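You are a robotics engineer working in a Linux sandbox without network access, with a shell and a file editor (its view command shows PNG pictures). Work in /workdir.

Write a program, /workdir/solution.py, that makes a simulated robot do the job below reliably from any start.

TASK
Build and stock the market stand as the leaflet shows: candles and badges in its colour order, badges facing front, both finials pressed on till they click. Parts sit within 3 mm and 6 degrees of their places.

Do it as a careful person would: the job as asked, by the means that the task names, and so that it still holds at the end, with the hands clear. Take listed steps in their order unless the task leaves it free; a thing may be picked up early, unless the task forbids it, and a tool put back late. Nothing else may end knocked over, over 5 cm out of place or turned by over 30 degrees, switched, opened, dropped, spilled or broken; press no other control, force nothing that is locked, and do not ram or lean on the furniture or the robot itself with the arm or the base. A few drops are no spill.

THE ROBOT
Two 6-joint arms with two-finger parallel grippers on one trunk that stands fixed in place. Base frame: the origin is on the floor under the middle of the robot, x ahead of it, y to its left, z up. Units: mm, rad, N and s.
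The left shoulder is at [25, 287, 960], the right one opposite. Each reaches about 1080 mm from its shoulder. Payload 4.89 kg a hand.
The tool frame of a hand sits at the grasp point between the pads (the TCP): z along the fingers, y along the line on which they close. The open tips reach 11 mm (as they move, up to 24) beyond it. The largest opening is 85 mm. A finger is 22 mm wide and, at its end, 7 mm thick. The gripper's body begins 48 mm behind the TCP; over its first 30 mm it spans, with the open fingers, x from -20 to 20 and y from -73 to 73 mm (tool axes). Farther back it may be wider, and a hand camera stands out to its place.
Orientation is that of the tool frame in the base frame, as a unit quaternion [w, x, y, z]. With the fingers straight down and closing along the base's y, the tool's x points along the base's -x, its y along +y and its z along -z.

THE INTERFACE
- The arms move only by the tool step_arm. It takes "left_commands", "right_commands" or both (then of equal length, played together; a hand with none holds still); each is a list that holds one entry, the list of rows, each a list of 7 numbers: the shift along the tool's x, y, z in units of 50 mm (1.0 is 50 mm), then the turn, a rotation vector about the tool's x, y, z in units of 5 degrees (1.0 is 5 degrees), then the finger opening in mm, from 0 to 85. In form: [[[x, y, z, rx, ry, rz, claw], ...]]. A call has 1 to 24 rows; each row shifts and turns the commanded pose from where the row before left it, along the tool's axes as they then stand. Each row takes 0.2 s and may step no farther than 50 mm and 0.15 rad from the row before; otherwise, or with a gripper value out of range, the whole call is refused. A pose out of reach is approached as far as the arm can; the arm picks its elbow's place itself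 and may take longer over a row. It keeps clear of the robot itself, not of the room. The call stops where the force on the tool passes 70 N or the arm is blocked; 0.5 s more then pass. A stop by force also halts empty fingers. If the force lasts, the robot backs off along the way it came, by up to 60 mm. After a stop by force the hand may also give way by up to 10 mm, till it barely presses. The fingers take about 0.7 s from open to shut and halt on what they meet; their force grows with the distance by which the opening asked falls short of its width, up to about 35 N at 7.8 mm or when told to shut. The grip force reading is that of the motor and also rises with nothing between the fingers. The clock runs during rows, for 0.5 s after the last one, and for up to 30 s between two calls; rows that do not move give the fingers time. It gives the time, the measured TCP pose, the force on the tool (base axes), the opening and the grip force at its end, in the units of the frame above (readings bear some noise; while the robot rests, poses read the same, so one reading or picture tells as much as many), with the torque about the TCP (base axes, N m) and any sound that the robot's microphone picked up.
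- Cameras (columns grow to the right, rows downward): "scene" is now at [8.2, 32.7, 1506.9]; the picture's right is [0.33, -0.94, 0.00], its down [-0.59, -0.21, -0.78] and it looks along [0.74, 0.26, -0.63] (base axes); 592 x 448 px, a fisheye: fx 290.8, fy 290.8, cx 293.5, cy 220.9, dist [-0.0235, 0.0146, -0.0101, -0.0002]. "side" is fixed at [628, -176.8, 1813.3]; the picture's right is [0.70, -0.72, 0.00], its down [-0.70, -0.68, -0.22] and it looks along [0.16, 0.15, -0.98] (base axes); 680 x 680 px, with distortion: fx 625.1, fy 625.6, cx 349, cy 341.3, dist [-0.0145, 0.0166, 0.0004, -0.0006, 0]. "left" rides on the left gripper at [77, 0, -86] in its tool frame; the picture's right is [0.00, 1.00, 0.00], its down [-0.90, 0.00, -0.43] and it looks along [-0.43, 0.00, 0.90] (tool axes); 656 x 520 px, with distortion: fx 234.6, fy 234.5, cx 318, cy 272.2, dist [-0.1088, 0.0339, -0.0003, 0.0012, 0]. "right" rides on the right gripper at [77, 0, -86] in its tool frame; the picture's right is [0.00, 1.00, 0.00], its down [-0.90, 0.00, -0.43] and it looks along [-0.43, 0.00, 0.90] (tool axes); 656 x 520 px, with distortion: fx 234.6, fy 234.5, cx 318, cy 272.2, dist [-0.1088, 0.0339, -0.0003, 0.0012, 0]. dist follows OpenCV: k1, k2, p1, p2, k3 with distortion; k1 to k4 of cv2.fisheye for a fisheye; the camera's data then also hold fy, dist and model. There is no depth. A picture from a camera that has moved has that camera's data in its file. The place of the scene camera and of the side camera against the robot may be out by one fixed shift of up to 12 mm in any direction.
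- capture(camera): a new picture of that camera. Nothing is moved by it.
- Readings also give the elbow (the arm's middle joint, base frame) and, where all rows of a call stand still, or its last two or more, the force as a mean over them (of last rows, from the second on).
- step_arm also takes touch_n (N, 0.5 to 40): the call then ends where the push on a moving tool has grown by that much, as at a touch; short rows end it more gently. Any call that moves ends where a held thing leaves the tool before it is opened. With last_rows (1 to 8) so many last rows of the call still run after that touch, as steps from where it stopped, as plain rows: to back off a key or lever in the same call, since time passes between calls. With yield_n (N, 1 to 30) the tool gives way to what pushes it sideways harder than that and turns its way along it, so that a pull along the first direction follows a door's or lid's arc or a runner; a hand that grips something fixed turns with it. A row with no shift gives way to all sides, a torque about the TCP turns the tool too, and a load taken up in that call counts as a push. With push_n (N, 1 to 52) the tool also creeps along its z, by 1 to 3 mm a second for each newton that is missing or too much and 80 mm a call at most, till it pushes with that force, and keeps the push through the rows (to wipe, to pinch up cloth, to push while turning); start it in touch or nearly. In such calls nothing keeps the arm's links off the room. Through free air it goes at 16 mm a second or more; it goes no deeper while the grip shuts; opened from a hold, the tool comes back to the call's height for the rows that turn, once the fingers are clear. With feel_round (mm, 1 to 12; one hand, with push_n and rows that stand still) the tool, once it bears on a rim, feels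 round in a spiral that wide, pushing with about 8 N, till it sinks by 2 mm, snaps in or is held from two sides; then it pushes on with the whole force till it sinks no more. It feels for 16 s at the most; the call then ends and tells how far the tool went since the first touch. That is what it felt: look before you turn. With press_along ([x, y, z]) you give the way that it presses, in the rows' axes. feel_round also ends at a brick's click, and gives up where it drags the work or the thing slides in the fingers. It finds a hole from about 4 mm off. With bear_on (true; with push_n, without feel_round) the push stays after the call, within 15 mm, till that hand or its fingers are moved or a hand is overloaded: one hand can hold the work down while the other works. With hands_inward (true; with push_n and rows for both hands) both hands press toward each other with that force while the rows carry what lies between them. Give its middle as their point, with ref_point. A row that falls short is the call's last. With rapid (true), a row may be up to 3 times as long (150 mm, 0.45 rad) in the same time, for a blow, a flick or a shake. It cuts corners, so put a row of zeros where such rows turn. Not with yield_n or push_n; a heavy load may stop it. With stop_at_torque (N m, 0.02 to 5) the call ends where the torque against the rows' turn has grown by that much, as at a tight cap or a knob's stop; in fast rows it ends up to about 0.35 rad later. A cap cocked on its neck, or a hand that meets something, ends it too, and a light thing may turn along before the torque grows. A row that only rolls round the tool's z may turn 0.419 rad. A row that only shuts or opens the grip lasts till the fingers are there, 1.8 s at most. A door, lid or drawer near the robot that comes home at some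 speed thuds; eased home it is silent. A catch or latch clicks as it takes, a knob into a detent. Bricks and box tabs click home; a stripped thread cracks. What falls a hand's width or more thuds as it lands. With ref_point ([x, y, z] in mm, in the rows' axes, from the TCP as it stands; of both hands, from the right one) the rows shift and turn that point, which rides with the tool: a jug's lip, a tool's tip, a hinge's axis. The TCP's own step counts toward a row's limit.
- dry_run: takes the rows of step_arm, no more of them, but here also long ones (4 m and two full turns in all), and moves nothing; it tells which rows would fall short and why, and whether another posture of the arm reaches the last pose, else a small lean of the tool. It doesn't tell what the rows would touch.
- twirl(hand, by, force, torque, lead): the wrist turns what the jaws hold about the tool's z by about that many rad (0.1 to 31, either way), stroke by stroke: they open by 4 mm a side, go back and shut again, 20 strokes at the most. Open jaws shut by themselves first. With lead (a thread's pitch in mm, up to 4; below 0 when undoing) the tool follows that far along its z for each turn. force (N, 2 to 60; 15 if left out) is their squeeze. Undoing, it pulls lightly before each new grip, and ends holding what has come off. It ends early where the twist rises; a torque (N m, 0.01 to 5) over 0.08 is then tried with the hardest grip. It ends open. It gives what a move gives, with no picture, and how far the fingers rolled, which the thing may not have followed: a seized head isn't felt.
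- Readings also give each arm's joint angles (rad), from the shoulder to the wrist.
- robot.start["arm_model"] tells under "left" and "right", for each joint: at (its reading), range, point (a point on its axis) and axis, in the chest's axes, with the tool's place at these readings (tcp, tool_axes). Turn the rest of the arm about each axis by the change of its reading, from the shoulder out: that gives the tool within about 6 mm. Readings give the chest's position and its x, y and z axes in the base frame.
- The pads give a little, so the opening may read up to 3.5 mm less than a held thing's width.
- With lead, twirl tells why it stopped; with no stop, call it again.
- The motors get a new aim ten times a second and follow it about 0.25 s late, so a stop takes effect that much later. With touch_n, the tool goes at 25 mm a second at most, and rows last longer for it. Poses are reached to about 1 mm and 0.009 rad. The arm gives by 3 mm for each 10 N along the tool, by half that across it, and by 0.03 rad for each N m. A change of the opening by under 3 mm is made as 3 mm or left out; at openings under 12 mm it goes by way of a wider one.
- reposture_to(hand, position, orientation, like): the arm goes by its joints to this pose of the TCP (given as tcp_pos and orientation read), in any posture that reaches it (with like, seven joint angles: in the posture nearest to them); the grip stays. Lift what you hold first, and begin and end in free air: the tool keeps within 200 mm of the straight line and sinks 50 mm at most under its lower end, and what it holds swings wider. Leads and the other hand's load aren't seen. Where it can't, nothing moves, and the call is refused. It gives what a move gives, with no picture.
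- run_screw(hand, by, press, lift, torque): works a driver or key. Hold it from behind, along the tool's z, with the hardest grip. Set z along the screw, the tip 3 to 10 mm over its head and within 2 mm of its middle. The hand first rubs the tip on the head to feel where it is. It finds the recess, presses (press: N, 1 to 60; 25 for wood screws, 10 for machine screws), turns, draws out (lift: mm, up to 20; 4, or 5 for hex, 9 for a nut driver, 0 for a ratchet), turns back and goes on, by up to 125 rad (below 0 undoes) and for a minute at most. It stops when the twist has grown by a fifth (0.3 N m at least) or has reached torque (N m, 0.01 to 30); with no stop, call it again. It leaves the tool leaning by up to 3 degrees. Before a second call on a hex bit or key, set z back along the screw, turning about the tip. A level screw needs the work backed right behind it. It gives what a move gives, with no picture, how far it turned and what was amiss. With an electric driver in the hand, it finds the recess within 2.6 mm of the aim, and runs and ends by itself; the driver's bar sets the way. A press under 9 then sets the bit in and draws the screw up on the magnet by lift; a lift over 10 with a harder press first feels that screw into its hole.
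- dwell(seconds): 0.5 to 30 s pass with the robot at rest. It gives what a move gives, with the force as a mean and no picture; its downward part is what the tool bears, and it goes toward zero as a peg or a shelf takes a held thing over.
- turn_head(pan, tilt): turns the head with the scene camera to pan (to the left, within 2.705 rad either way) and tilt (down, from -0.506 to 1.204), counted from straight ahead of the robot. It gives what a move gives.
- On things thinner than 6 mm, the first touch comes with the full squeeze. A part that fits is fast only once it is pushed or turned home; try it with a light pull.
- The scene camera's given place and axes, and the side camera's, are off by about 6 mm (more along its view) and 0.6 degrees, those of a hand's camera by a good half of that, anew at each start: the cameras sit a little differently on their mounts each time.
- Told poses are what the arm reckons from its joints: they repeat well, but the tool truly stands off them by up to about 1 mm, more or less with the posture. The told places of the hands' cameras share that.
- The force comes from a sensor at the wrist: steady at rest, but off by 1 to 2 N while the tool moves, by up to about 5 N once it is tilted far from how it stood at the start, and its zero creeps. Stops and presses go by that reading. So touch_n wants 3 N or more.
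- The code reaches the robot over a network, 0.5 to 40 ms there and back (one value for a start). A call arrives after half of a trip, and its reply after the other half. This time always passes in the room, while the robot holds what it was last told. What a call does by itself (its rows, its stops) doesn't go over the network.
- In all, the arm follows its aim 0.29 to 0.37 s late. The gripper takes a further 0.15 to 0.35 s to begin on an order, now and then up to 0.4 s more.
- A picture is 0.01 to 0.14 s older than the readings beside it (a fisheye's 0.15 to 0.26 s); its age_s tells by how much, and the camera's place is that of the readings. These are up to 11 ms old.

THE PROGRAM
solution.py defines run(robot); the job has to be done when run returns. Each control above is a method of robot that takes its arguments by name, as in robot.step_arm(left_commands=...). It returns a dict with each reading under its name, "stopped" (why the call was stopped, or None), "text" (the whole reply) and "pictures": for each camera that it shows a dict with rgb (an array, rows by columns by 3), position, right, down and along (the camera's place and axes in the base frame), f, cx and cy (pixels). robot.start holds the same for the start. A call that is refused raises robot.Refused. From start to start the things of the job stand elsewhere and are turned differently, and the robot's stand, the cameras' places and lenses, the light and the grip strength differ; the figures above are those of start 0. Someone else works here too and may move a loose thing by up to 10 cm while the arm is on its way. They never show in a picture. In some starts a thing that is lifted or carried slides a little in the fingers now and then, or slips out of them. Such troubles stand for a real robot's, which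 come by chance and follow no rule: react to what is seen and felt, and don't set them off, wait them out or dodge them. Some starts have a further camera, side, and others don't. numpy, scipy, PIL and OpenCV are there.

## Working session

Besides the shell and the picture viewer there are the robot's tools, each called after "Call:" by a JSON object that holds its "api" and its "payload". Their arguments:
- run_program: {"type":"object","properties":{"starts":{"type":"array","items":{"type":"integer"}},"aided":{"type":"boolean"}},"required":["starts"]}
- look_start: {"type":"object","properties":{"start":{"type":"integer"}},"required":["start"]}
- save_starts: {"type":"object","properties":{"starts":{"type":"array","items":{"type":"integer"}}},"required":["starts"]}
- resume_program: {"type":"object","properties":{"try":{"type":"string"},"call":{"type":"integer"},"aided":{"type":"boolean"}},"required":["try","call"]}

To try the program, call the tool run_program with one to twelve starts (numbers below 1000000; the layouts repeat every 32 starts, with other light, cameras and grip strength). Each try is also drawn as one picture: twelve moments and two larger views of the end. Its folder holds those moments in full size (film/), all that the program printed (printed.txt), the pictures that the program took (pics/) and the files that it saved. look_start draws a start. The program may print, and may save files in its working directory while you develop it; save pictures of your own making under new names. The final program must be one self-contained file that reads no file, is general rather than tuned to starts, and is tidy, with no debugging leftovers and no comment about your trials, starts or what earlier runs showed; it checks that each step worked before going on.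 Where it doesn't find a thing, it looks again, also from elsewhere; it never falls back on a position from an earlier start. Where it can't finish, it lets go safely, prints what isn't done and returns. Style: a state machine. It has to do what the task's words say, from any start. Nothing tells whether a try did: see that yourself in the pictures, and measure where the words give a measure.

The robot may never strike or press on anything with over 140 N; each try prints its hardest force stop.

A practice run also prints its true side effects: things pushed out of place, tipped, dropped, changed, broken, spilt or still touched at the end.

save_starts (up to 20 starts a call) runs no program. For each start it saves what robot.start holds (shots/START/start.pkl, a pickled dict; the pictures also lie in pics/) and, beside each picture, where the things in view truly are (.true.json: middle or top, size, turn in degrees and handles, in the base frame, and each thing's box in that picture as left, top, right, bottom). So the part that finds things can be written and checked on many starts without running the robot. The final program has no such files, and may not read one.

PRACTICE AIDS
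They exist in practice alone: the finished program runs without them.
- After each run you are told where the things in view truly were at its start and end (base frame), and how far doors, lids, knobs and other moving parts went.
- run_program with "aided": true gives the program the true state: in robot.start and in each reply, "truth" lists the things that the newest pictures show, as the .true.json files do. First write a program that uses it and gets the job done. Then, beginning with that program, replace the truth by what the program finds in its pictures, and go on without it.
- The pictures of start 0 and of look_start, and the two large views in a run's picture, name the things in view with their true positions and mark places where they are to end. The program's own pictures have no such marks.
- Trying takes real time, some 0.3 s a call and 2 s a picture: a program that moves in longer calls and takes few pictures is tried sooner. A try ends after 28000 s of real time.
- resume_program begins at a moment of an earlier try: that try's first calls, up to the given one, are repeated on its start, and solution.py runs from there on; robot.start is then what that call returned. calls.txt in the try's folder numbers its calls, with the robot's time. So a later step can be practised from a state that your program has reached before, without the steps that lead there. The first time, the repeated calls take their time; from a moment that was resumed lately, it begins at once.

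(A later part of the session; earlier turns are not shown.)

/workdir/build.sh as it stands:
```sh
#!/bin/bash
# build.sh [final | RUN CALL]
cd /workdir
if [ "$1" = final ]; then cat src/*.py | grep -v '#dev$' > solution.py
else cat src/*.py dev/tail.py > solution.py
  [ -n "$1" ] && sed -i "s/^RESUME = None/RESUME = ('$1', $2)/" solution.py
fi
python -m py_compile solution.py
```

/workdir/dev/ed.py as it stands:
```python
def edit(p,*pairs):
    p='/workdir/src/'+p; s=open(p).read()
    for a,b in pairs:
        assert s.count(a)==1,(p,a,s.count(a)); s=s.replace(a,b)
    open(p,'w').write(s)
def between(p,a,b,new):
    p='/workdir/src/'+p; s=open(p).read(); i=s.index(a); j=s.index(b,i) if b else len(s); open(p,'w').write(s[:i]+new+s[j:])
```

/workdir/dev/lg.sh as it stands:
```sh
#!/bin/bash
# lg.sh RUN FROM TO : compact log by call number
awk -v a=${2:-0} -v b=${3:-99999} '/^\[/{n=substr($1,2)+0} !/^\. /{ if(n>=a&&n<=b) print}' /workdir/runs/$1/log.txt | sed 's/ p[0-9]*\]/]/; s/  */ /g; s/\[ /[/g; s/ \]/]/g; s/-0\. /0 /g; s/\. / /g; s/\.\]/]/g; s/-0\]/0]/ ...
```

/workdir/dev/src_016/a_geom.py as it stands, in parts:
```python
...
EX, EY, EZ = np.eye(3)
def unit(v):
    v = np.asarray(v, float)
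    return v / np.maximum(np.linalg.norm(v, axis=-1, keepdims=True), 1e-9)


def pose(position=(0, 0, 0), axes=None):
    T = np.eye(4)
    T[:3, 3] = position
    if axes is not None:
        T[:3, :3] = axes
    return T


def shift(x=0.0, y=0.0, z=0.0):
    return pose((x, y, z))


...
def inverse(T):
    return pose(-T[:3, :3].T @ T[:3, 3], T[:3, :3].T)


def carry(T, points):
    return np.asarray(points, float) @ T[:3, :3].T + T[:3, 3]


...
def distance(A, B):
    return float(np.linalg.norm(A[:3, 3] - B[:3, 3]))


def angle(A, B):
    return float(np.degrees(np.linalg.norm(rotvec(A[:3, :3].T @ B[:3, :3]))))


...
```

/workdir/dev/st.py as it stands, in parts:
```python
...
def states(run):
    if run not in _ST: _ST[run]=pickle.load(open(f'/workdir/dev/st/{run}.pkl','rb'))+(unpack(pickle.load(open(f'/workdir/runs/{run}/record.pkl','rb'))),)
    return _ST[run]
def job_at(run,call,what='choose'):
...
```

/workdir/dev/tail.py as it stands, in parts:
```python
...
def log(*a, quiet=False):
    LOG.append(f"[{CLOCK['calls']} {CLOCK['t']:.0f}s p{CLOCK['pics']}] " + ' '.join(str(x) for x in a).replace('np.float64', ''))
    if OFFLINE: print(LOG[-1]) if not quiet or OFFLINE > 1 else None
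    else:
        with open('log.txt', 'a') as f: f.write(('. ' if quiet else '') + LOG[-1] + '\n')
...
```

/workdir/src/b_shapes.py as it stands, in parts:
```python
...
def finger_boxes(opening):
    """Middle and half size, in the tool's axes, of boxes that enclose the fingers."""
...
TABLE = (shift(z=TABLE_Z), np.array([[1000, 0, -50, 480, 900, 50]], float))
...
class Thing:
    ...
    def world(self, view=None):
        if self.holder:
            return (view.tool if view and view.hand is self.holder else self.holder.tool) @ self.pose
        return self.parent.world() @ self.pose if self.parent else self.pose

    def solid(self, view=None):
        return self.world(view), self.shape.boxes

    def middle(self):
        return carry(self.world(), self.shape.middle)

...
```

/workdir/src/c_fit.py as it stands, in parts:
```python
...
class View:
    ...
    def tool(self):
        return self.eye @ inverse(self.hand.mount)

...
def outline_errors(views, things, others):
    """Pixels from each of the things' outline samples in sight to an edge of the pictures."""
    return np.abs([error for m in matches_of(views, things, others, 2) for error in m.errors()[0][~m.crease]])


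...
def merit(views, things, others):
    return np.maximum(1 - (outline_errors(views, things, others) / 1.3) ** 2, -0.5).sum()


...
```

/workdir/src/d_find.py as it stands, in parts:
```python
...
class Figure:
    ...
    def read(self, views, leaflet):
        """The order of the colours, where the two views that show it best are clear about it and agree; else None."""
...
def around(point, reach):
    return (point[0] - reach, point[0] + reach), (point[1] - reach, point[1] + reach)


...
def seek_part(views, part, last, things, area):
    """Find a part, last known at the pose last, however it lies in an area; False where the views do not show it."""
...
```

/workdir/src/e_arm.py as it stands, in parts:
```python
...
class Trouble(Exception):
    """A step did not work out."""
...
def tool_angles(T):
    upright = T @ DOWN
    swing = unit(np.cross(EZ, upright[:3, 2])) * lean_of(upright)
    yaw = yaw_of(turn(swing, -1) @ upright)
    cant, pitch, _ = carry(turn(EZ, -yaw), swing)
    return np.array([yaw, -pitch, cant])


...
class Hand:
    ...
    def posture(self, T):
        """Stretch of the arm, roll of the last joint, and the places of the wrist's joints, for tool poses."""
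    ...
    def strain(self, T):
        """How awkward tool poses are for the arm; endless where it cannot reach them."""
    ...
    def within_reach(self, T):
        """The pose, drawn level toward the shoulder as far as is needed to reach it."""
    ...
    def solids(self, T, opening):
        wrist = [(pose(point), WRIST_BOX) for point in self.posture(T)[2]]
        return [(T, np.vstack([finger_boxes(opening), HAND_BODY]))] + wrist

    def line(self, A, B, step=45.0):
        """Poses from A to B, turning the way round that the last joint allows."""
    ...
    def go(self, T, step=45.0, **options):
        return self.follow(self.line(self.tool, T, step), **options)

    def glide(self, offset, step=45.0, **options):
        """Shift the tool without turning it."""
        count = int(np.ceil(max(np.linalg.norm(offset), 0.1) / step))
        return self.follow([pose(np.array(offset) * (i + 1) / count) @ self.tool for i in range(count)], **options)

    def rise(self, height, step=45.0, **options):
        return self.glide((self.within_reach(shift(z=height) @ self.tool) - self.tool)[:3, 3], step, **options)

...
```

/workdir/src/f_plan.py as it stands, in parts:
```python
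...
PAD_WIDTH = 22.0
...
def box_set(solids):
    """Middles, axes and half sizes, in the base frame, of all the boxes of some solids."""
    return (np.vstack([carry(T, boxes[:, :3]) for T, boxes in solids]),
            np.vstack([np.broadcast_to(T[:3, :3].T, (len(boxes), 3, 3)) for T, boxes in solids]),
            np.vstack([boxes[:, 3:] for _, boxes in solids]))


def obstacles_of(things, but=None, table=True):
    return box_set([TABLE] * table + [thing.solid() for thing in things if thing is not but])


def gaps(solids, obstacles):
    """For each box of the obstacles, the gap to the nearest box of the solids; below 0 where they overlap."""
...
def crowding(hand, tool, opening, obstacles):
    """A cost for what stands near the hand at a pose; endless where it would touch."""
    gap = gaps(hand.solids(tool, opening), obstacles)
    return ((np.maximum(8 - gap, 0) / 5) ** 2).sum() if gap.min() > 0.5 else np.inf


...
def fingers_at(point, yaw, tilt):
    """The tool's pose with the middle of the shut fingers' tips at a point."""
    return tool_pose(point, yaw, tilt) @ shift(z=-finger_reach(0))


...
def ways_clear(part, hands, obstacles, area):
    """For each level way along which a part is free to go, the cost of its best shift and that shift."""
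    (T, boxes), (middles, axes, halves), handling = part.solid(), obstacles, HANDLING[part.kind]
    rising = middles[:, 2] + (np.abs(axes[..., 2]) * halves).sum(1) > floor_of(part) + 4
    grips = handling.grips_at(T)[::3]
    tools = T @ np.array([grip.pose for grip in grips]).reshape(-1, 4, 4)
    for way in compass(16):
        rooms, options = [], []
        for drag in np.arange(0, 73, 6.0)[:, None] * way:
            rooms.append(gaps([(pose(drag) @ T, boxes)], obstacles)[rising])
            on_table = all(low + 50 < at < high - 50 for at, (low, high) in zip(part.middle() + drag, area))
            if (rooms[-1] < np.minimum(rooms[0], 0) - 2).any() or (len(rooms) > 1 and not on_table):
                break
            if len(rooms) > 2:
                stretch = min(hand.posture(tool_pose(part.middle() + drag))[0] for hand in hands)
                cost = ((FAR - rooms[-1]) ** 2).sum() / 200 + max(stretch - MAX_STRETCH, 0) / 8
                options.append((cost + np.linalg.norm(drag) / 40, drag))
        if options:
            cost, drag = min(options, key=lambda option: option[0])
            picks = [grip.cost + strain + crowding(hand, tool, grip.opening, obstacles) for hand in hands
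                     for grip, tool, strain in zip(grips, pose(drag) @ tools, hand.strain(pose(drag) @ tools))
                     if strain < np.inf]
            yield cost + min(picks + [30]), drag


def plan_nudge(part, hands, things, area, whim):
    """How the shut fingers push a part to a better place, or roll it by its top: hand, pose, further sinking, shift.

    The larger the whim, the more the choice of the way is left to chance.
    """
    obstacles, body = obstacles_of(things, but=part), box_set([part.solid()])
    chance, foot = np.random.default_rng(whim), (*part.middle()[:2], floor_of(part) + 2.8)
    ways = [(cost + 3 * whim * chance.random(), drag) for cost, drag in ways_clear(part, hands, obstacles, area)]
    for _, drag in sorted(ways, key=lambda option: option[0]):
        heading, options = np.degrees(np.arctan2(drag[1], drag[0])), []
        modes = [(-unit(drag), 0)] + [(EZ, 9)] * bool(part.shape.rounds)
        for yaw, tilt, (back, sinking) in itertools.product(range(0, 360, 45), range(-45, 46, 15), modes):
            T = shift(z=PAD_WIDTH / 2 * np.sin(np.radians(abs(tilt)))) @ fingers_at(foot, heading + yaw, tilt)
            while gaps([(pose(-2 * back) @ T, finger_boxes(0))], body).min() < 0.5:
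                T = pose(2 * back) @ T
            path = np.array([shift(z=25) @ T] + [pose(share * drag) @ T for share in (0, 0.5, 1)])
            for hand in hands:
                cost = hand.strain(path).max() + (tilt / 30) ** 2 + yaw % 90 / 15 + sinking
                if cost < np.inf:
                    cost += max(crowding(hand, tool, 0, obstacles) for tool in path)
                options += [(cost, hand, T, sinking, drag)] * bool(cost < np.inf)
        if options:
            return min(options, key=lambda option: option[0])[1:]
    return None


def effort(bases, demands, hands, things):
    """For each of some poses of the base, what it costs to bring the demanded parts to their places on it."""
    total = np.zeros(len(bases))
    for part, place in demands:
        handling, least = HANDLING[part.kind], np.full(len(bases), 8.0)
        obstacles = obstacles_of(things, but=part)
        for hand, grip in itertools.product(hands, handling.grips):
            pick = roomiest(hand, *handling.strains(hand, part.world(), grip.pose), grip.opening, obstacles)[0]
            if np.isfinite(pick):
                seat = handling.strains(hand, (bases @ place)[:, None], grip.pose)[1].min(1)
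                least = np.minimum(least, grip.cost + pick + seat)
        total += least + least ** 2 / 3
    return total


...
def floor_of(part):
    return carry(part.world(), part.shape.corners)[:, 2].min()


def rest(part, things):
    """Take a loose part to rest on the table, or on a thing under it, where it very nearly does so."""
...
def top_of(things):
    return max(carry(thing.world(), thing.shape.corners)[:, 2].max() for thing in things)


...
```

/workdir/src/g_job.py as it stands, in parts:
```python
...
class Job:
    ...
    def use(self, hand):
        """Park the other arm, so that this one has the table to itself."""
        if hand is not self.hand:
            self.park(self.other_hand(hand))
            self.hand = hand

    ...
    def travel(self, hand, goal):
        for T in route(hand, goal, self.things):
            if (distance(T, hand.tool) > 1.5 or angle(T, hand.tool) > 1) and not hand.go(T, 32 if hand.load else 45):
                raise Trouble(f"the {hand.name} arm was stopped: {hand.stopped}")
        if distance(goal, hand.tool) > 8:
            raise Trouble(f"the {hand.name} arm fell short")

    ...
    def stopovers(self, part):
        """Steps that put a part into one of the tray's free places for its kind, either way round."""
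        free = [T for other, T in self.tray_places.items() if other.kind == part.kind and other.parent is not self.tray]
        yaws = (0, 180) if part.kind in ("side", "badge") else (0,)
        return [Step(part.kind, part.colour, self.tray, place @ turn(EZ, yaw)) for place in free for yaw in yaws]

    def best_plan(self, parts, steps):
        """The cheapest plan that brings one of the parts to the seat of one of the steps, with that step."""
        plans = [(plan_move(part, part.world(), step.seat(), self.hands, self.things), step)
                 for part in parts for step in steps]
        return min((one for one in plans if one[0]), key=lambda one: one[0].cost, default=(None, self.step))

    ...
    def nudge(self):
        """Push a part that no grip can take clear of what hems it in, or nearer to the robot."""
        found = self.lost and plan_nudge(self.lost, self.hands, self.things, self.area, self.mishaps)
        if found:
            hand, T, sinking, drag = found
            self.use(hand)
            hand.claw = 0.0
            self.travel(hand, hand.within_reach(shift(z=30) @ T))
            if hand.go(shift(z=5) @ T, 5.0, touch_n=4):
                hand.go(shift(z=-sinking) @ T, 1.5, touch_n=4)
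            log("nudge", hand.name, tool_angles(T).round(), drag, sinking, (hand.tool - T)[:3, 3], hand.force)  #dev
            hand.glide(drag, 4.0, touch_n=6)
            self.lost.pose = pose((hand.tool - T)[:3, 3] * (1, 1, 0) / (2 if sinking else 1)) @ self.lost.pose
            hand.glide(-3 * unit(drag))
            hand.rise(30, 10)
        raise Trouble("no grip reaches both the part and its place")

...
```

```bash
cd /workdir && cat > /tmp/n2.py <<'EOF'
exec(open('/workdir/dev/st.py').read())
J,part=job_at('019_start188',527)
part=[p for p in J.parts if p.kind=='post' and not p.parent][0]
rest(part,J.things)
h=J.left
for tilt in range(0,75,5):
  print(tilt,[ (round(float(h.posture(T)[0])), round(float(h.strain(T)),1)) for x in (1037,1050,1070) for T in [shift(z=11*np.sin(np.radians(tilt)))@fingers_at((x,110,743),-10,tilt)]])
obstacles, body = obstacles_of(J.things, but=part), box_set([part.solid()])
foot=(*part.middle()[:2], floor_of(part) + 2.8); drag=np.array([-72.,0,0]); heading=180
for yaw,tilt,(back,sinking) in itertools.product((135,180,225),(30,45),[(-unit(drag),0),(EZ,9)]):
    T = shift(z=PAD_WIDTH / 2 * np.sin(np.radians(abs(tilt)))) @ fingers_at(foot, heading + yaw, tilt)
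    while gaps([(pose(-2 * back) @ T, finger_boxes(0))], body).min() < 0.5: T = pose(2 * back) @ T
    path = np.array([shift(z=25) @ T] + [pose(share * drag) @ T for share in (0, 0.5, 1)])
    print(yaw,tilt,sinking,T[:3,3].round(),h.posture(path)[0].round(),[round(crowding(h,t,0,obstacles),1) for t in path])
print(gaps([part.solid()],box_set([J.leaflet.solid()])).min(), carry(inverse(J.leaflet.pose),carry(part.pose,[(0,0,0),(0,0,127)])))
EOF
python /tmp/n2.py
```

```text
0 [(917, inf), (930, inf), (949, inf)]
5 [(894, inf), (907, inf), (926, inf)]
10 [(872, inf), (884, inf), (904, inf)]
15 [(851, inf), (863, inf), (883, inf)]
20 [(831, inf), (844, inf), (863, inf)]
25 [(813, inf), (826, inf), (845, inf)]
30 [(797, 1.1), (810, inf), (829, inf)]
35 [(783, 0.5), (796, 1.0), (815, inf)]
40 [(772, 0.2), (784, 0.6), (803, 1.4)]
45 [(763, 0.1), (775, 0.3), (794, 1.0)]
50 [(757, 0.0), (769, 0.2), (788, 0.7)]
55 [(753, 0.3), (766, 0.5), (784, 0.9)]
60 [(753, 1.0), (765, 1.1), (784, 1.6)]
65 [(756, 2.0), (768, 2.2), (786, 2.7)]
70 [(761, 3.4), (773, 3.6), (792, 4.2)]
135 30 0 [1063.  119.  769.] [841. 841. 806. 771.] [inf, inf, inf, inf]
135 30 9 [1029.  119.  783.] [808. 808. 772. 737.] [inf, inf, inf, inf]
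135 45 0 [1061.  123.  768.] [809. 811. 776. 740.] [inf, inf, inf, inf]
135 45 9 [1025.  123.  782.] [773. 774. 739. 704.] [np.float64(0.0), inf, inf, inf]
180 30 0 [1057.  111.  769.] [832. 833. 799. 765.] [inf, inf, inf, inf]
180 30 9 [1025.  111.  783.] [802. 802. 768. 734.] [inf, inf, inf, inf]
180 45 0 [1056.  111.  768.] [802. 805. 771. 737.] [inf, inf, inf, inf]
180 45 9 [1020.  111.  782.] [767. 769. 735. 702.] [inf, inf, inf, inf]
225 30 0 [1063.  102.  769.] [897. 897. 863. 830.] [np.float64(0.0), inf, np.float64(1.5), inf]
225 30 9 [1029.  102.  783.] [866. 865. 832. 799.] [np.float64(0.0), np.float64(0.0), inf, inf]
225 45 0 [1063.   98.  768.] [887. 888. 856. 823.] [np.float64(0.5), inf, inf, inf]
225 45 9 [1025.   98.  782.] [852. 853. 821. 788.] [inf, inf, inf, inf]
26.223490853464085 [[ -56.   -51.4    7.5]
 [-181.   -28.8    7.4]]
```

```bash
cd /workdir && cat dev/ed.py; cat > /tmp/e3.py <<'EOF'
exec(open('dev/ed.py').read())
between('f_plan.py','def plan_nudge(','def effort(','''def strokes(part, drag):
    """Ways for the shut fingers to shift a part by drag: their first and last pose, and how far they sink first.

    They push it from behind or roll it by its top, and may come more upright as they go, like a rake.
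    """
    body, foot = box_set([part.solid()]), (*part.middle()[:2], floor_of(part) + 2.8)
    heading = np.degrees(np.arctan2(drag[1], drag[0]))
    modes = [(-unit(drag), 0)] + [(EZ, 9)] * bool(part.shape.rounds)
    for yaw, tilt, (back, sinking) in itertools.product(range(0, 360, 45), range(-48, 49, 12), modes):
        first, raised = [shift(z=PAD_WIDTH / 2 * np.sin(np.radians(abs(lean)))) @ fingers_at(foot, heading + yaw, lean)
                         for lean in (tilt, tilt / 2)]
        while gaps([(pose(-2 * back) @ first, finger_boxes(0))], body).min() < 0.5:
            first, raised = pose(2 * back) @ first, pose(2 * back) @ raised
        cost = (tilt / 30) ** 2 + yaw % 90 / 15 + sinking
        yield cost, first, pose(drag) @ first, sinking
        yield cost + 1, first, pose(drag) @ raised, sinking


def plan_nudge(part, hands, things, area, whim):
    """The hand and the stroke that get a part to a better place, and the shift that this gives it.

    The larger the whim, the more the choice of the way is left to chance.
    """
    obstacles, chance = obstacles_of(things, but=part), np.random.default_rng(whim)
    ways = [(cost + 3 * whim * chance.random(), drag) for cost, drag in ways_clear(part, hands, obstacles, area)]
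    for _, drag in sorted(ways, key=lambda option: option[0]):
        best, least = None, np.inf
        for (cost, first, last, sinking), hand in itertools.product(strokes(part, drag), hands):
            cost += hand.strain(np.array([shift(z=25) @ first, first, last])).max()
            if cost < least:
                path = [shift(z=25) @ first, first] + hand.line(first, last, 25)
                cost += max(crowding(hand, tool, 0, obstacles) for tool in path)
            if cost < least:
                best, least = (hand, first, last, sinking, drag / 2 if sinking else drag), cost
        if best:
            return best
    return None


''')
edit('f_plan.py',
('''        if options:
            cost, drag = min(options, key=lambda option: option[0])
            picks''','''        best = min(range(len(options)), key=lambda i: options[i][0], default=0)
        for cost, drag in options[best::-5]:
            picks'''),
('''"""For each level way along which a part is free to go, the cost of its best shift and that shift."""''',
 '''"""For each level way along which a part is free to go, its best shift and some shorter ones: cost and shift."""'''))
between('g_job.py','            hand, T, sinking, drag = found','        raise Trouble("no grip reaches','''            hand, first, last, sinking, drag = found
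            self.use(hand)
            hand.claw = 0.0
            self.travel(hand, hand.within_reach(shift(z=30) @ first))
            if hand.go(shift(z=5) @ first, 5.0, touch_n=4):
                hand.go(shift(z=-sinking) @ first, 1.5, touch_n=4)
            log("nudge", hand.name, tool_angles(first).round(), tool_angles(last).round(), drag, sinking, (hand.tool - first)[:3, 3], hand.force)  #dev
            hand.go(shift(z=hand.tool[2, 3] - first[2, 3]) @ last, 4.0, touch_n=6)
            self.lost.pose = pose(drag * distance(first, hand.tool) / distance(first, last)) @ self.lost.pose
            hand.glide(-3 * unit(drag))
            hand.rise(30, 10)
''')
EOF
python /tmp/e3.py; cat > /tmp/n1.py <<'EOF'
exec(open('/workdir/dev/st.py').read())
for call in (493,527):
  J,part=job_at('019_start188',call)
  part=[p for p in J.parts if p.kind=='post' and not p.parent][0]
  rest(part,J.things)
  for k in range(4):
    t=time.time(); n=plan_nudge(part,J.hands,J.things,J.area,k)
    print(call,k, n and (n[0].name, tool_angles(n[1]).round(),tool_angles(n[2]).round(), n[1][:3,3].round(), n[3], n[4].round()), round(time.time()-t,1))
    if not n: break
    part.pose=pose(n[4])@part.pose
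    st=next(s for s in J.steps if not s.part)
    p,s=J.best_plan([part],[st]+J.stopovers(part)); print('  ',part.middle(), p and (p.cost,s.root.kind))
    if p: break
EOF
python /tmp/n1.py
```

```text
def edit(p,*pairs):
    p='/workdir/src/'+p; s=open(p).read()
    for a,b in pairs:
        assert s.count(a)==1,(p,a,s.count(a)); s=s.replace(a,b)
    open(p,'w').write(s)
def between(p,a,b,new):
    p='/workdir/src/'+p; s=open(p).read(); i=s.index(a); j=s.index(b,i) if b else len(s); open(p,'w').write(s[:i]+new+s[j:])
493 0 ('left', array([-45.,  36.,   0.]), array([-45.,  36.,   0.]), array([1027.,  121.,  783.]), 9, array([-36.,   0.,   0.])) 1.0
   [1001.3  110.6  747. ] None
493 1 ('left', array([158., -24.,   0.]), array([158., -24.,   0.]), array([992., 114., 783.]), 9, array([-33.,  14.,   0.])) 0.7
   [968.  124.4 747. ] (np.float64(3.076795104661775), 'base')
527 0 ('left', array([-45.,  36.,   0.]), array([-45.,  36.,   0.]), array([1027.,  121.,  783.]), 9, array([-36.,   0.,   0.])) 1.1
   [1001.3  110.6  747. ] None
527 1 ('left', array([112., -36.,  -0.]), array([112., -36.,  -0.]), array([996., 124., 783.]), 9, array([-33.,  14.,   0.])) 0.7
   [968.  124.4 747. ] (np.float64(3.094458013452233), 'base')
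```

```bash
cd /workdir && cat dev/tail.py; cat drop.sh; ls dev
```

```text
# ---- dev harness ----
import pickle, os, time, traceback, glob
np.set_printoptions(suppress=True, precision=1, linewidth=250)
LOG = []
CLOCK = {'calls': 0, 't': 0.0, 'pics': 0}
def log(*a, quiet=False):
    LOG.append(f"[{CLOCK['calls']} {CLOCK['t']:.0f}s p{CLOCK['pics']}] " + ' '.join(str(x) for x in a).replace('np.float64', ''))
    if OFFLINE: print(LOG[-1]) if not quiet or OFFLINE > 1 else None
    else:
        with open('log.txt', 'a') as f: f.write(('. ' if quiet else '') + LOG[-1] + '\n')
def tw(A, B):
    t = twist_between(A, B); return np.r_[t[:3], np.degrees(t[3:])]
def extra(text):
    return ' | '.join(l for l in text.split('\n') if not l.startswith(('t:', 'left_', 'right_', 'chest', 'head', 'left joints allow', 'right joints allow')) and 'as much as was asked' not in l and 'stops so far' not in l)
def edge_count(*a):
    e = outline_errors(*a); return int((e < 1.2).sum()), len(e)
OFFLINE = 0
class Recorder:
    def __init__(s, robot, past=None, upto=0):
        s.robot, s.past, s.upto, s.i = robot, past, upto, 0
        s.Refused = getattr(robot, 'Refused', RuntimeError)
        s.start = past[0] if past else robot.start
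        s.file, s.part = open('record.pkl', 'wb') if robot else None, 0
        s.dump(s.start)
    def dump(s, x):
        if s.file:
            if s.file.tell() > 35e6: s.part += 1; s.file = open(f'record{s.part}.pkl', 'wb')
            pickle.dump(pack(x), s.file); s.file.flush()
    def __getattr__(s, name):
        def call(**k):
            replay = s.past and s.i + 1 < len(s.past) and (CLOCK['calls'] < s.upto or not s.robot)
            if replay:
                s.i += 1; r = s.past[s.i]
                if r['call'] != name: raise SystemError(f"replay wants {name}, has {r['call']} at {CLOCK}")
                r = unpack(r)
            elif not s.robot: raise SystemError('end of record')
            else:
                r = dict(getattr(s.robot, name)(**k)); r['call'] = name; r['args'] = k
            s.dump(r)
            CLOCK['pics'] += name == 'capture'; CLOCK['calls'] += 1
            CLOCK['t'] = r.get('t', CLOCK['t'])
            if name != 'capture' and extra(r['text']): log('>', extra(r['text']))
            return r
        return call
def pack(r):
    r = dict(r); r['pictures'] = {k: dict(p, rgb=p['rgb'] if isinstance(p['rgb'], bytes) else cv2.imencode('.png', np.asarray(p['rgb']), [16, 1])[1].tobytes()) for k, p in r.get('pictures', {}).items()}
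    return r
def unpack(r):
    r = dict(r); r['pictures'] = {k: dict(p, rgb=cv2.imdecode(np.frombuffer(p['rgb'], np.uint8), 1)) for k, p in r.get('pictures', {}).items()}
    return r
def load_record(name):
    out = []
    for path in sorted(glob.glob(f'/workdir/runs/{name}/record*.pkl')):
      with open(path, 'rb') as f:
        try:
            while True: out.append(pickle.load(f))
        except EOFError: pass
    out[0] = unpack(out[0])
    return out
RESUME = None
DROPS = None
class DropJob(Job):
    def __init__(s, robot):
        Job.__init__(s, robot)
        s.chance = np.random.default_rng(int(np.asarray(robot.start['pictures']['left']['rgb'], np.int64).sum()))
        s.drops = [int(s.chance.choice(d)) for d in DROPS[0]]; s.shows = [int(s.chance.choice(d)) for d in DROPS[2]]; log('DROPS', s.drops, s.shows); s.all = None
    def bring(s):
        s.all = s.all or list(s.steps)
        i = s.all.index(s.step) if s.step in s.all else -1
        if i in s.drops:
            s.drops.remove(i); hand = s.hand
            up, over, _ = route(hand, hand.within_reach(s.seated_tool(s.step.depth + SAG)), s.things)
            h = s.chance.uniform(0.3, 1) * (up[2, 3] - hand.tool[2, 3])
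            if s.chance.random() < 0.4: hand.go(up); L = hand.line(up, over); hand.follow(L[:1 + int(s.chance.random() * len(L) * .8)])
            else: hand.rise(h)
            log('DROP', str(s.step), round(h), hand.load.middle()); hand.grip(s.plan.grip.width + 5); hand.let_go(); hand.send(np.zeros((5, 6)))
            raise Trouble('dev drop')
        if i in s.shows:
            s.shows.remove(i); return s.show
        return Job.bring(s)
    def give_up(s):
        step = next((t for t in s.steps if not t.part), None)
        if not step or step.kind not in ('badge', 'candle', 'finial'): return Job.give_up(s)
        log('SKIP', str(step)); print('SKIP', step); s.steps.remove(step); s.mishaps = 0
        if s.hand.load and s.find_resting_place(): s.set_down()
        if s.hand.load: return None
        s.lost = None
        if s.plan and s.hand is s.plan.hand and distance(s.hand.tool, s.grip_pose()) < s.plan.clear: s.withdraw()
        return s.choose
    def choose(s):
        if sum(1 for t in s.steps if t.part) >= DROPS[1]: return s.finish
        return Job.choose(s)
def run(robot):
    t0 = time.time()
    r = Recorder(robot, load_record(RESUME[0]), RESUME[1]) if RESUME else Recorder(robot)
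    try: (DropJob if DROPS else Job)(r).run()
    except Exception: log(traceback.format_exc()); print(traceback.format_exc()[-400:])
    print(CLOCK, round(time.time() - t0), round(time.process_time()))
#!/bin/bash
# drop.sh 'DROPS' : practice build that opens the fingers on chosen parts
cd /workdir; ./build.sh; sed -i "s/^DROPS = None/DROPS = $1/" solution.py; grep -n "^DROPS" solution.py
a_geom.py
b_shapes.py
c_fit.py
calls.py
cases.py
col.py
dl.py
dl.sh
ed.py
ins.py
leaf0.py
leafs.py
lf
lf.py
lg.sh
lib.py
m2.py
meas.py
mont.py
ov.py
pic.py
rect.py
replay.py
sheet2.py
src_016
st
st.py
stat.py
states.py
t_all.py
t_cover.py
t_find.py
t_free.py
t_lay.py
t_leaf.py
t_mask.py
t_plan.py
t_prof.py
t_read.py
t_sign.py
t_slide.py
t_tray.py
tail.py
x1.py
x2.py
x3.py
x4.py
xlib.py
```

```bash
cd /workdir && (timeout 500 python dev/states.py 019_start189 | tail -1); cat > /tmp/f1.py <<'EOF'
exec(open('/workdir/dev/st.py').read())
import glob
for f in sorted(glob.glob('/workdir/dev/st/*.pkl')):
    run=f.split('/')[-1][:-4]
    if len(sys.argv)>1 and run not in sys.argv[1:]: continue
    for c in states(run)[0]:
        if c['what']=='seek' and c['things'][c['part']][0]=='finial':
            J,part=job_at(run,c['call'],'seek'); last=part.world()
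            ok=seek_part(J.seen,part,last,J.things,J.area if len(J.seen)<=3 else around(part.middle(),60))
            print(run,c['call'],len(J.seen),ok,last[:3,2].round(1),'->',part.middle().round(1),part.pose[:3,2].round(2),round(merit(J.seen,[part],J.things)),len(outline_errors(J.seen,[part],J.things)),flush=True)
EOF
timeout 300 python /tmp/f1.py; ./build.sh 019_start188 527
```

```text
019_start189 14 {'calls': 831, 't': 1216.8, 'pics': 168}
019_start189 606 3 True [-0. -0.  1.] -> [ 986.8 -261.2  762.4] [ 1.  -0.1 -0.1] 120 180
019_start189 613 6 True [-0.4  0.1 -0.9] -> [ 985.1 -261.   764.7] [-0.  0.  1.] 207 228
019_start189 767 3 True [ 0.5  0.6 -0.6] -> [703.6 217.6 747.9] [-0.8  0.6  0.1] 136 140
019_start189 774 6 True [-0.8  0.6  0.1] -> [703.3 217.6 749.7] [-0.8  0.6  0.1] 256 280
```

Call:
{"api": "resume_program", "payload": {"try": "019_start188", "call": 527}}

```text
start 188: the program ran to its end; ended at 1332 s after 257 calls; force stops 0; side effects: none; picture: runs/020_start188/film.png
truly, at the start (base frame, mm): stall stand base middle [873.0, 49.0, 750.0], turned 105.0 degrees; stepped side middle [950.0, -290.0, 794.0], turned -90.0 degrees; stepped side middle [950.0, -345.0, 794.0], turned -90.0 degrees; badge shelf middle [850.0, 340.0, 762.0], turned 0.0 degrees; candle shelf middle [881.0, 420.0, 762.0], turned -178.0 degrees; badge card middle [757.0, -226.0, 772.0], turned -90.0 degrees; badge card middle [757.0, -342.0, 772.0], turned -90.0 degrees; badge card middle [757.0, -168.0, 772.0], turned -90.0 degrees; badge card middle [757.0, -284.0, 772.0], turned -90.0 degrees; stall candle middle [825.0, -284.0, 786.0], turned -90.0 degrees; stall candle middle [825.0, -168.0, 786.0], turned -90.0 degrees;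 stall candle middle [825.0, -342.0, 786.0], turned -90.0 degrees; stall candle middle [825.0, -226.0, 786.0], turned -90.0 degrees; sign post middle [995.0, -165.0, 809.0], turned -90.0 degrees; sign post middle [995.0, -225.0, 809.0], turned -90.0 degrees; stall sign middle [850.0, 265.0, 774.0], turned 0.0 degrees
truly, at the end (base frame, mm): stall stand base middle [765.0, 56.0, 750.0], turned -92.0 degrees; stepped side middle [770.0, 181.0, 798.0], turned -92.0 degrees; stepped side middle [761.0, -69.0, 798.0], turned -92.0 degrees; badge shelf middle [795.0, 55.0, 838.0], turned -92.0 degrees; candle shelf middle [735.0, 57.0, 802.0], turned 88.0 degrees; badge card middle [793.0, 121.0, 863.0], turned -92.0 degrees; badge card middle [792.0, 76.0, 863.0], turned -92.0 degrees; badge card middle [792.0, 34.0, 863.0], turned -92.0 degrees; badge card middle [789.0, -11.0, 863.0], turned -92.0 degrees; stall candle middle [737.0, 138.0, 803.0], turned -62.0 degrees; stall candle middle [735.0, 85.0, 802.0], turned -77.0 degrees; stall candle middle [733.0, 30.0, 802.0], turned -77.0 degrees; stall candle middle [732.0, -24.0, 802.0], turned -82.0 degrees; sign post middle [798.0, 155.0, 896.0], turned -61.0 degrees; sign post middle [1036.0, 110.0, 747.0], turned -172.0 degrees; stall sign middle [850.0, 265.0, 774.0], turned 0.0 degrees
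The leaflet shows the badges blue, orange, purple, green and the candles yellow, purple, green, red.
brown side: the part slipped out of the fingers
amber post: the part slipped out of the fingers
amber post: no grip reaches both the part and its place
amber post: no grip reaches both the part and its place
amber post: no grip reaches both the part and its place
amber post: no grip reaches both the part and its place
amber post: no grip reaches both the part and its place
amber post: no grip reaches both the part and its place
amber post: no grip reaches both the part and its place
amber post: no grip reaches both the part and its place
amber post: no grip reaches both the part and its place
amber post: no grip reaches both the part and its place
Not done: amber post, cream sign, red finial, red finial
{'calls': 784, 't': 1332.0, 'pics': 173} 726 164
```

```bash
cd /workdir && bash dev/lg.sh 020_start188 527 800 | grep -v "again\|TROUBLE" | cut -c1-170 | head -30; cat dev/calls.py | head -20
```

```text
[527 768s] verify [-0.3 0.1 -0.3 0.1 0 0] (97, 114) 0.93
[533 814s] nudge left [-45 36 0] [-45 36 0] [-36 0 0] 9 [-0.1 0.4 -4] [1.1 2.2 2.5]
[546 834s] search [1015.3 111.3 760.8] 0.02 (32, 415)
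[555 849s] found [1036.6 110.3 745.9] [-0.1 1 0] [-0.5 -0.1 0.8]
[560 867s] nudge left [-45 36 0] [-45 36 0] [-36 0 0] 9 [-0.2 -0.1 -4.3] [0.9 2.5 1.9]
[573 887s] search [1015.7 110.6 759.3] 0.01 (27, 415)
[582 902s] found [1036.9 110.2 745.1] [-0.1 1 0] [-0.4 0 0.9]
[587 920s] nudge left [-45 36 0] [-45 36 0] [-36 0 0] 9 [0 0.2 -3.7] [0.7 1.4 1.9]
[600 940s] search [1000.4 110.2 747] 0.0 (0, 415)
[609 955s] found [1036.7 110.3 745.5] [-0.1 1 0] [-0.3 0 0.9]
[614 973s] nudge left [-45 36 0] [-45 36 0] [-36 0 0] 9 [-0.1 0.1 -3.9] [1.1 1.6 2.3]
[627 994s] search [1017.4 111 759.5] 0.09 (40, 417)
[637 1009s] found [1036.6 110.3 745.2] [-0.1 1 0] [0.6 0.1 -0.8]
[642 1028s] nudge left [135 -36 0] [135 -36 0] [-25.5 25.5 0] 9 [-0.4 0.1 -3.9] [0.6 2.2 2.2]
[655 1052s] search [1038.8 122 734.5] 0.98 (170, 414)
[664 1067s] found [1036.3 110.5 745.7] [-0.1 1 0] [0.9 0.1 0.4]
[669 1085s] nudge left [135 -36 0] [135 -36 0] [-25.5 25.5 0] 9 [0 -0.5 -3.9] [0.8 2.3 2.9]
[683 1110s] search [1036.2 129.3 737.7] 0.94 (133, 413)
[692 1125s] found [1036.3 110.5 746] [-0.1 1 0] [0.2 0 1]
[697 1144s] nudge left [135 -36 0] [135 -36 0] [-25.5 25.5 0] 9 [-0.1 0 -4] [0.7 2.5 2.3]
[710 1168s] search [1045.2 128.1 722.6] 0.97 (188, 415)
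[719 1184s] found [1036.6 110.3 745.6] [-0.1 1 0] [0 0 1]
[724 1205s] nudge left [-45 36 0] [-45 36 0] [-36 0 0] 9 [0 -0.1 -4.1] [0.4 2.4 2.6]
[737 1226s] search [1021.5 109.3 751.4] 0.09 (35, 416)
[746 1241s] found [1036.2 110.5 746.1] [-0.1 1 0] [0.4 0 -0.9]
[751 1259s] nudge left [135 -36 0] [135 -36 0] [-25.5 25.5 0] 9 [-0.4 0.2 -4.1] [0.4 2.3 2.4]
[765 1284s] search [1045 128.2 723] 0.96 (194, 419)
[774 1300s] found [1036.6 110.2 745.2] [-0.1 1 0] [0.3 0 -1]
[779 1318s] nudge left [135 -36 0] [135 -36 0] [-25.5 25.5 0] 9 [-0.7 -0.7 -4.1] [0.6 1.7 2]
# calls.py RUN FROM TO
exec(open('/workdir/dev/lib.py').read()); exec(open('/workdir/dev/tail.py').read())
rec=load_record(sys.argv[1])
for i in range(int(sys.argv[2]),min(int(sys.argv[3])+1,len(rec))):
    r=rec[i]
    if r['call']=='capture': print(i,'capture'); continue
    h='left' if 'left_commands' in r['args'] else 'right'
    rows=r['args'].get(h+'_commands',[[]])[0]
    print(i,f"{r['t']:.1f}",h[0],len(rows),{k:v for k,v in r['args'].items() if k in('touch_n','push_n','yield_n')},r[h+'_tcp_pos'],'F',r[h+'_force'],'T',r[h+'_torque'],r[h+'_opening'],r[h+'_grip_force'],extra(r['text'])[:60],'STOP' if r['stopped'] else '')
```

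```bash
cd /workdir && python dev/calls.py 020_start188 530 537; python dev/calls.py 020_start188 641 644; grep -a -h "nudge [lr]" runs/01[3-7]*/log.txt | sed 's/  */ /g' | cut -c1-140 | head -20
```

```text
530 807.3 l 15 {} [1008.6, 126.3, 1051.6] F [0.6, 1.6, 1.4] T [-0.09, 0.13, -0.15] 0.0 24.9  
531 809.1 l 6 {} [1029.3, 120.8, 813.0] F [1.6, 1.9, 1.0] T [-0.15, 0.23, -0.23] 0.0 24.6  
532 811.0 l 6 {'touch_n': 4} [1026.9, 121.0, 787.8] F [1.1, 2.2, 1.5] T [-0.13, 0.21, -0.2] 0.0 24.4  
533 813.5 l 10 {'touch_n': 4} [1027.1, 121.0, 778.9] F [1.1, 2.2, 2.5] T [-0.14, 0.23, -0.22] 0.0 25.2  STOP
534 817.7 l 18 {'touch_n': 6} [955.8, 120.7, 778.3] F [1.2, 1.9, 0.8] T [-0.13, 0.17, -0.19] 0.0 25.6  
535 818.6 l 1 {} [958.8, 120.6, 778.0] F [0.7, 2.1, 0.9] T [-0.17, 0.12, -0.19] 0.0 24.5  
536 819.9 l 3 {} [958.7, 120.6, 808.0] F [1.1, 2.4, 0.6] T [-0.22, 0.15, -0.24] 0.0 25.0  
537 821.9 l 5 {} [957.8, 120.6, 1004.6] F [0.6, 1.8, 0.6] T [-0.14, 0.1, -0.16] 0.0 24.7  
641 1025.5 l 6 {'touch_n': 4} [1026.3, 120.2, 787.6] F [0.8, 2.2, 1.4] T [-0.15, 0.16, -0.17] 0.0 25.4  
642 1028.1 l 10 {'touch_n': 4} [1026.2, 120.5, 778.9] F [0.6, 2.2, 2.2] T [-0.17, 0.14, -0.19] 0.0 25.1  STOP
643 1032.4 l 18 {'touch_n': 6} [975.7, 170.3, 778.5] F [1.4, 1.6, 1.0] T [-0.1, 0.21, -0.2] 0.0 24.9  
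644 1033.2 l 1 {} [977.9, 168.1, 778.8] F [0.6, 2.1, 1.1] T [-0.15, 0.13, -0.17] 0.0 25.0  
[897 1312s p168] nudge right [0. 5. 0.] [-21.2 21.2 0. ] [ 0.9 -0.2 0.5] [1.3 1.2 0.8]
[923 1368s p176] nudge right [0. 5. 0.] [-21.2 21.2 0. ] [-0. 0.4 0.8] [0.7 0.5 0.5]
[942 1406s p181] nudge right [0. 5. 0.] [-21.2 21.2 0. ] [-0.9 0.3 1.6] [0.7 0.9 0.6]
[967 1460s p189] nudge right [0. 5. 0.] [-21.2 21.2 0. ] [-0. -0.1 0.8] [1. 0.2 0.5]
[986 1496s p194] nudge right [0. 5. 0.] [-30. 0. 0.] [ 0.4 -0.1 2. ] [1.7 1. 0.2]
[1005 1531s p199] nudge right [0. 5. 0.] [-30. 0. 0.] [-0.5 0. 1.5] [1.3 1. 0.9]
[1024 1567s p204] nudge right [0. 5. 0.] [-30. 0. 0.] [-0. -0.3 1.4] [-0.1 1.4 2.6]
[1042 1602s p209] nudge right [0. 5. 0.] [-21.2 21.2 0. ] [ 0.8 -0. 1.3] [2. 0.6 0.8]
[1068 1653s p217] nudge right [0. 5. 0.] [-21.2 21.2 0. ] [-0.2 0.3 0.7] [0.3 0.9 0.9]
[689 1128s p174] nudge right [-15. -0. 0.] [ -4.6 -11.1 0. ] [ 0.5 -0.1 -1.3] [0.7 0. 1.3]
[709 1170s p179] nudge right [-15. -0. 0.] [ 8.5 -8.5 0. ] [ 0.4 -0. -1.1] [ 1.2 -0.5 1.4]
[728 1208s p184] nudge right [-15. -0. 0.] [ 8.5 -8.5 0. ] [-0.2 -0.6 -5. ] [ 1.3 -0.2 -0.2]
[754 1265s p192] nudge right [-15. -0. 0.] [11.1 4.6 0. ] [-0.2 0.4 -0.6] [ 1.4 -0.1 0.5]
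[772 1307s p197] nudge right [-15. -0. 0.] [11.1 4.6 0. ] [ 0.9 -0.7 -0. ] [ 0.8 -0.1 0.6]
[589 938s p155] nudge right [30. 15. -0.] [-24. 0. 0.] [ 0.6 -0.5 1.3] [0.3 0.2 1.8]
[607 969s p160] nudge right [30. 15. -0.] [-24. 0. 0.] [ 0.1 -0.6 1.4] [ 0.2 -0.1 1.4]
[625 999s p165] nudge right [30. 15. -0.] [-22.2 9.2 0. ] [ 0.3 -0.2 1.8] [0.2 0. 1.8]
[644 1029s p170] nudge right [30. 15. -0.] [-24. 0. 0.] [-0. -0. 1.2] [0.1 0.3 1.3]
[668 1072s p177] nudge right [30. 15. -0.] [-22.2 9.2 0. ] [0.1 0. 1.6] [0.4 0.1 2.1]
[686 1103s p182] nudge right [30. 15. -0.] [-24. 0. 0.] [-0.1 0.7 1.6] [0.4 0. 1. ]
```

```bash
cd /workdir && cat > /tmp/e4.py <<'EOF'
exec(open('dev/ed.py').read())
between('f_plan.py','def strokes(','def plan_nudge(','''def strokes(part, drag):
    """Ways for the shut fingers to shift a part along drag: cost, first and last pose, and whether they roll it.

    They push it from behind, and may come more upright as they go, like a rake; or they roll it by its top.
    """
    body, (x, y, z) = box_set([part.solid()]), part.middle()
    heading = np.degrees(np.arctan2(drag[1], drag[0]))
    heights = [floor_of(part) + 2.8] + [z + 1] * bool(part.shape.rounds)
    for yaw, tilt, height in itertools.product(range(0, 360, 45), range(-48, 49, 12), heights):
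        first, raised = [fingers_at((x, y, height + PAD_WIDTH / 2 * np.sin(np.radians(abs(lean)))), heading + yaw, lean)
                         for lean in (tilt, tilt / 2)]
        while gaps([(pose(2 * unit(drag)) @ first, finger_boxes(0))], body).min() < 0.5:
            first, raised = pose(-2 * unit(drag)) @ first, pose(-2 * unit(drag)) @ raised
        cost = (tilt / 30) ** 2 + yaw % 90 / 15 + (height > z)
        yield cost, first, pose(drag) @ first, False
        yield cost + 1, first, pose(drag) @ raised, False
    for yaw in (0, 180) if part.shape.rounds else ():
        first = pose(-7 * unit(drag)) @ fingers_at((x, y, top_of([part])), heading + yaw, 0)
        yield 9, first, pose(36 * unit(drag)) @ first, True


''')
edit('f_plan.py',
('''        for (cost, first, last, sinking), hand in''','''        for (cost, first, last, rolls), hand in'''),
('''(hand, first, last, sinking, drag / 2 if sinking else drag), cost''','''(hand, first, last, rolls), cost'''),
('''"""The hand and the stroke that get a part to a better place, and the shift that this gives it.''','''"""The hand and the stroke that get a part to a better place, or None.'''))
between('g_job.py','            hand, first, last, sinking, drag = found','        raise Trouble("no grip reaches','''            hand, first, last, rolls = found
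            self.use(hand)
            hand.claw = 0.0
            self.travel(hand, hand.within_reach(shift(z=30) @ first))
            if hand.go(shift(z=5) @ first, 5.0, touch_n=4):
                hand.go(shift(z=-6 * rolls) @ first, 1.5, touch_n=4)
            if rolls:
                hand.rise(-1.2)
            log("nudge", hand.name, tool_angles(first).round(), tool_angles(last).round(), (last - first)[:3, 3], rolls, (hand.tool - first)[:3, 3], hand.force)  #dev
            hand.go(shift(z=hand.tool[2, 3] - first[2, 3]) @ last, 4.0, touch_n=6)
            swept = (hand.tool - first)[:3, 3] * (1, 1, 0)
            self.lost.pose = pose(swept / 2 if rolls else swept) @ self.lost.pose
            hand.glide(-3 * unit(swept))
            hand.rise(30, 10)
''')
EOF
python /tmp/e4.py; sed -i 's/n\[4\].round()/(n[2]-n[1])[:3,3].round()/; s/pose(n\[4\])/pose((n[2]-n[1])[:3,3]*(1,1,0))/' /tmp/n1.py; python /tmp/n1.py
```

```text
493 0 ('left', array([-0., 24.,  0.]), array([-0., 24.,  0.]), array([1027.,  185.,  775.]), False, array([  0., -12.,   0.])) 18.6
   [1037.3   98.6  747. ] None
493 1 ('left', array([-45.,  36.,   0.]), array([-45.,  36.,   0.]), array([1013.,   95.,  774.]), False, array([8., 8., 0.])) 14.9
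   [1045.8  107.1  747. ] None
493 2 ('left', array([135., -36.,  -0.]), array([135., -36.,  -0.]), array([1016.,  137.,  769.]), False, array([ 8., -8.,  0.])) 18.0
   [1054.3   98.6  747. ] None
493 3 ('left', array([-45.,  36.,   0.]), array([-45.,  36.,   0.]), array([1024.,  109.,  769.]), False, array([12.,  0.,  0.])) 14.9
   [1066.3   98.6  747. ] None
527 0 ('left', array([135., -36.,  -0.]), array([135., -36.,  -0.]), array([1027.,  189.,  774.]), False, array([  0., -12.,   0.])) 15.8
   [1037.3   98.6  747. ] None
527 1 ('left', array([-45.,  36.,   0.]), array([-45.,  36.,   0.]), array([1012.,  124.,  774.]), False, array([ 8., -8.,  0.])) 18.0
   [1045.8   90.1  747. ] None
527 2 ('left', array([135., -48.,  -0.]), array([135., -48.,  -0.]), array([1033.,  171.,  772.]), False, array([  0., -12.,   0.])) 14.0
   [1045.8   78.1  747. ] None
527 3 ('left', array([135., -48.,  -0.]), array([135., -48.,  -0.]), array([1033.,  159.,  772.]), False, array([  0., -12.,   0.])) 20.1
   [1045.8   66.1  747. ] None
```

```bash
cd /workdir && cat > /tmp/n2.py <<'EOF'
exec(open('/workdir/dev/st.py').read())
J,part=job_at('019_start188',527)
part=[p for p in J.parts if p.kind=='post' and not p.parent][0]
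rest(part,J.things)
def who(h,T):
    out=[]
    for n,s in [('table',TABLE)]+[(t.kind,t.solid()) for t in J.things if t is not part]:
        for i,(P,bs) in enumerate(h.solids(T,0)):
            for j,b in enumerate(bs):
                g=gaps([(P,b[None])],box_set([s])).min()
                if g<.5: out.append(f'{n}:{i}.{j}:{g:.0f}')
    return out[:5]
for c,a,b,r in strokes(part,np.array([-36.,0,0])):
  for h in J.hands:
    if h.strain(np.array([a,b])).max()<np.inf and angle(a,b)<1: print(h.name,tool_angles(a).round(),a[:3,3].round(),who(h,a),who(h,b))
EOF
python /tmp/n2.py
```

```text
left [-45.  48.   0.] [1061.  123.  767.] ['table:0.10:-2', 'leaflet:0.4:-4', 'leaflet:0.5:-9', 'leaflet:0.6:-2', 'leaflet:0.7:-3'] ['table:0.10:-2', 'sign:0.10:-6']
left [-45.  48.   0.] [1057.  123.  772.] ['leaflet:0.4:-1', 'leaflet:0.5:-3', 'leaflet:0.8:-6', 'sign:0.10:-3'] ['sign:0.10:-6']
left [-0. 48.  0.] [1055.  111.  767.] ['table:0.10:-2', 'leaflet:0.0:-1', 'leaflet:0.4:-4', 'leaflet:0.5:-4', 'side:1.0:-6'] ['table:0.10:-2', 'side:1.0:-7', 'post:0.9:-8', 'post:1.0:-32', 'badge:1.0:-39']
left [-0. 48.  0.] [1049.  111.  772.] ['side:1.0:-6', 'post:1.0:-31', 'badge:1.0:-51', 'badge:1.0:-25', 'candle:1.0:-1'] ['side:1.0:-6', 'post:0.9:-8', 'post:1.0:-31', 'badge:1.0:-33', 'badge:1.0:-25']
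left [135. -48.  -0.] [1061.  123.  767.] ['leaflet:0.0:-4', 'leaflet:0.1:-9', 'leaflet:0.2:-2', 'leaflet:0.3:-3', 'leaflet:0.8:-11'] []
left [135. -48.  -0.] [1057.  123.  772.] ['leaflet:0.0:-1', 'leaflet:0.1:-3', 'leaflet:0.8:-6'] []
```

```bash
cd /workdir && cat > /tmp/e5.py <<'EOF'
exec(open('dev/ed.py').read())
between('f_plan.py','def strokes(','def effort(','''def strokes(part, drag, hand):
    """Ways for the shut fingers to shift a part along drag: cost, first and last pose, and whether they roll it.

    They push its middle or an end, and may come more upright as they go, like a rake; or they roll it by its top.
    """
    body, middle, size = box_set([part.solid()]), part.middle(), np.ptp(part.shape.corners, axis=0)
    heading, to_end = np.degrees(np.arctan2(drag[1], drag[0])), 0.35 * size.max() * part.world()[:2, size.argmax()]
    heights = [floor_of(part) + 2.8] + [middle[2] + 1] * bool(part.shape.rounds)
    for end, height, yaw, tilt in itertools.product((0, -1, 1), heights, range(0, 360, 45), range(-48, 49, 12)):
        first, raised = [shift(z=PAD_WIDTH / 2 * np.sin(np.radians(abs(lean))))
                         @ fingers_at((*middle[:2] + end * to_end, height), heading + yaw, lean)
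                         for lean in (tilt, tilt / 2)]
        if hand.strain(first) == np.inf:
            continue
        while gaps([(pose(2 * unit(drag)) @ first, finger_boxes(0))], body).min() < 0.5:
            first, raised = pose(-2 * unit(drag)) @ first, pose(-2 * unit(drag)) @ raised
        cost = (tilt / 30) ** 2 + yaw % 90 / 15 + (height > middle[2]) + 4 * abs(end)
        yield cost, first, pose(drag) @ first, False
        yield cost + 1, first, pose(drag) @ raised, False
    for yaw in (0, 180) if part.shape.rounds else ():
        first = pose(-7 * unit(drag)) @ fingers_at((*middle[:2], top_of([part])), heading + yaw, 0)
        yield 9, first, pose(36 * unit(drag)) @ first, True


def plan_nudge(part, hands, things, area, whim):
    """The hand and the stroke that get a part to a better place, or None.

    The larger the whim, the more the choice of the way is left to chance.
    """
    obstacles, chance = obstacles_of(things, but=part), np.random.default_rng(whim)
    ways = [(cost + 3 * whim * chance.random(), drag) for cost, drag in ways_clear(part, hands, obstacles, area)]
    for _, drag in sorted(ways, key=lambda option: option[0]):
        best, least = None, np.inf
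        for hand in hands:
            for cost, first, last, rolls in strokes(part, drag, hand):
                cost += hand.strain(np.array([shift(z=25) @ first, first, last])).max()
                if cost < least and crowding(hand, first, 0, obstacles) < np.inf:
                    path = [shift(z=25) @ first, first] + hand.line(first, last, 25)
                    cost += max(crowding(hand, tool, 0, obstacles) for tool in path)
                    if cost < least:
                        best, least = (hand, first, last, rolls), cost
        if best:
            return best
    return None


''')
EOF
python /tmp/e5.py; python /tmp/n1.py
```

```text
493 0 ('left', array([-0., 24.,  0.]), array([-0., 24.,  0.]), array([1022.,  175.,  775.]), False, array([  0., -12.,   0.])) 9.4
   [1037.3   98.6  747. ] None
493 1 ('left', array([135., -36.,  -0.]), array([135., -36.,  -0.]), array([1037.,  168.,  774.]), False, array([-51., -51.,   0.])) 2.3
   [986.4  47.7 747. ] (np.float64(4.976790200620645), 'base')
527 0 ('left', array([135., -36.,  -0.]), array([135., -36.,  -0.]), array([1027.,  189.,  774.]), False, array([  0., -12.,   0.])) 9.1
   [1037.3   98.6  747. ] None
527 1 ('left', array([135., -36.,  -0.]), array([135., -36.,  -0.]), array([1037.,  168.,  774.]), False, array([-51., -51.,   0.])) 3.0
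   [986.4  47.7 747. ] (np.float64(4.999643233890087), 'base')
```

```bash
cd /workdir && ./build.sh 019_start188 527
```

```text
(no output)
```

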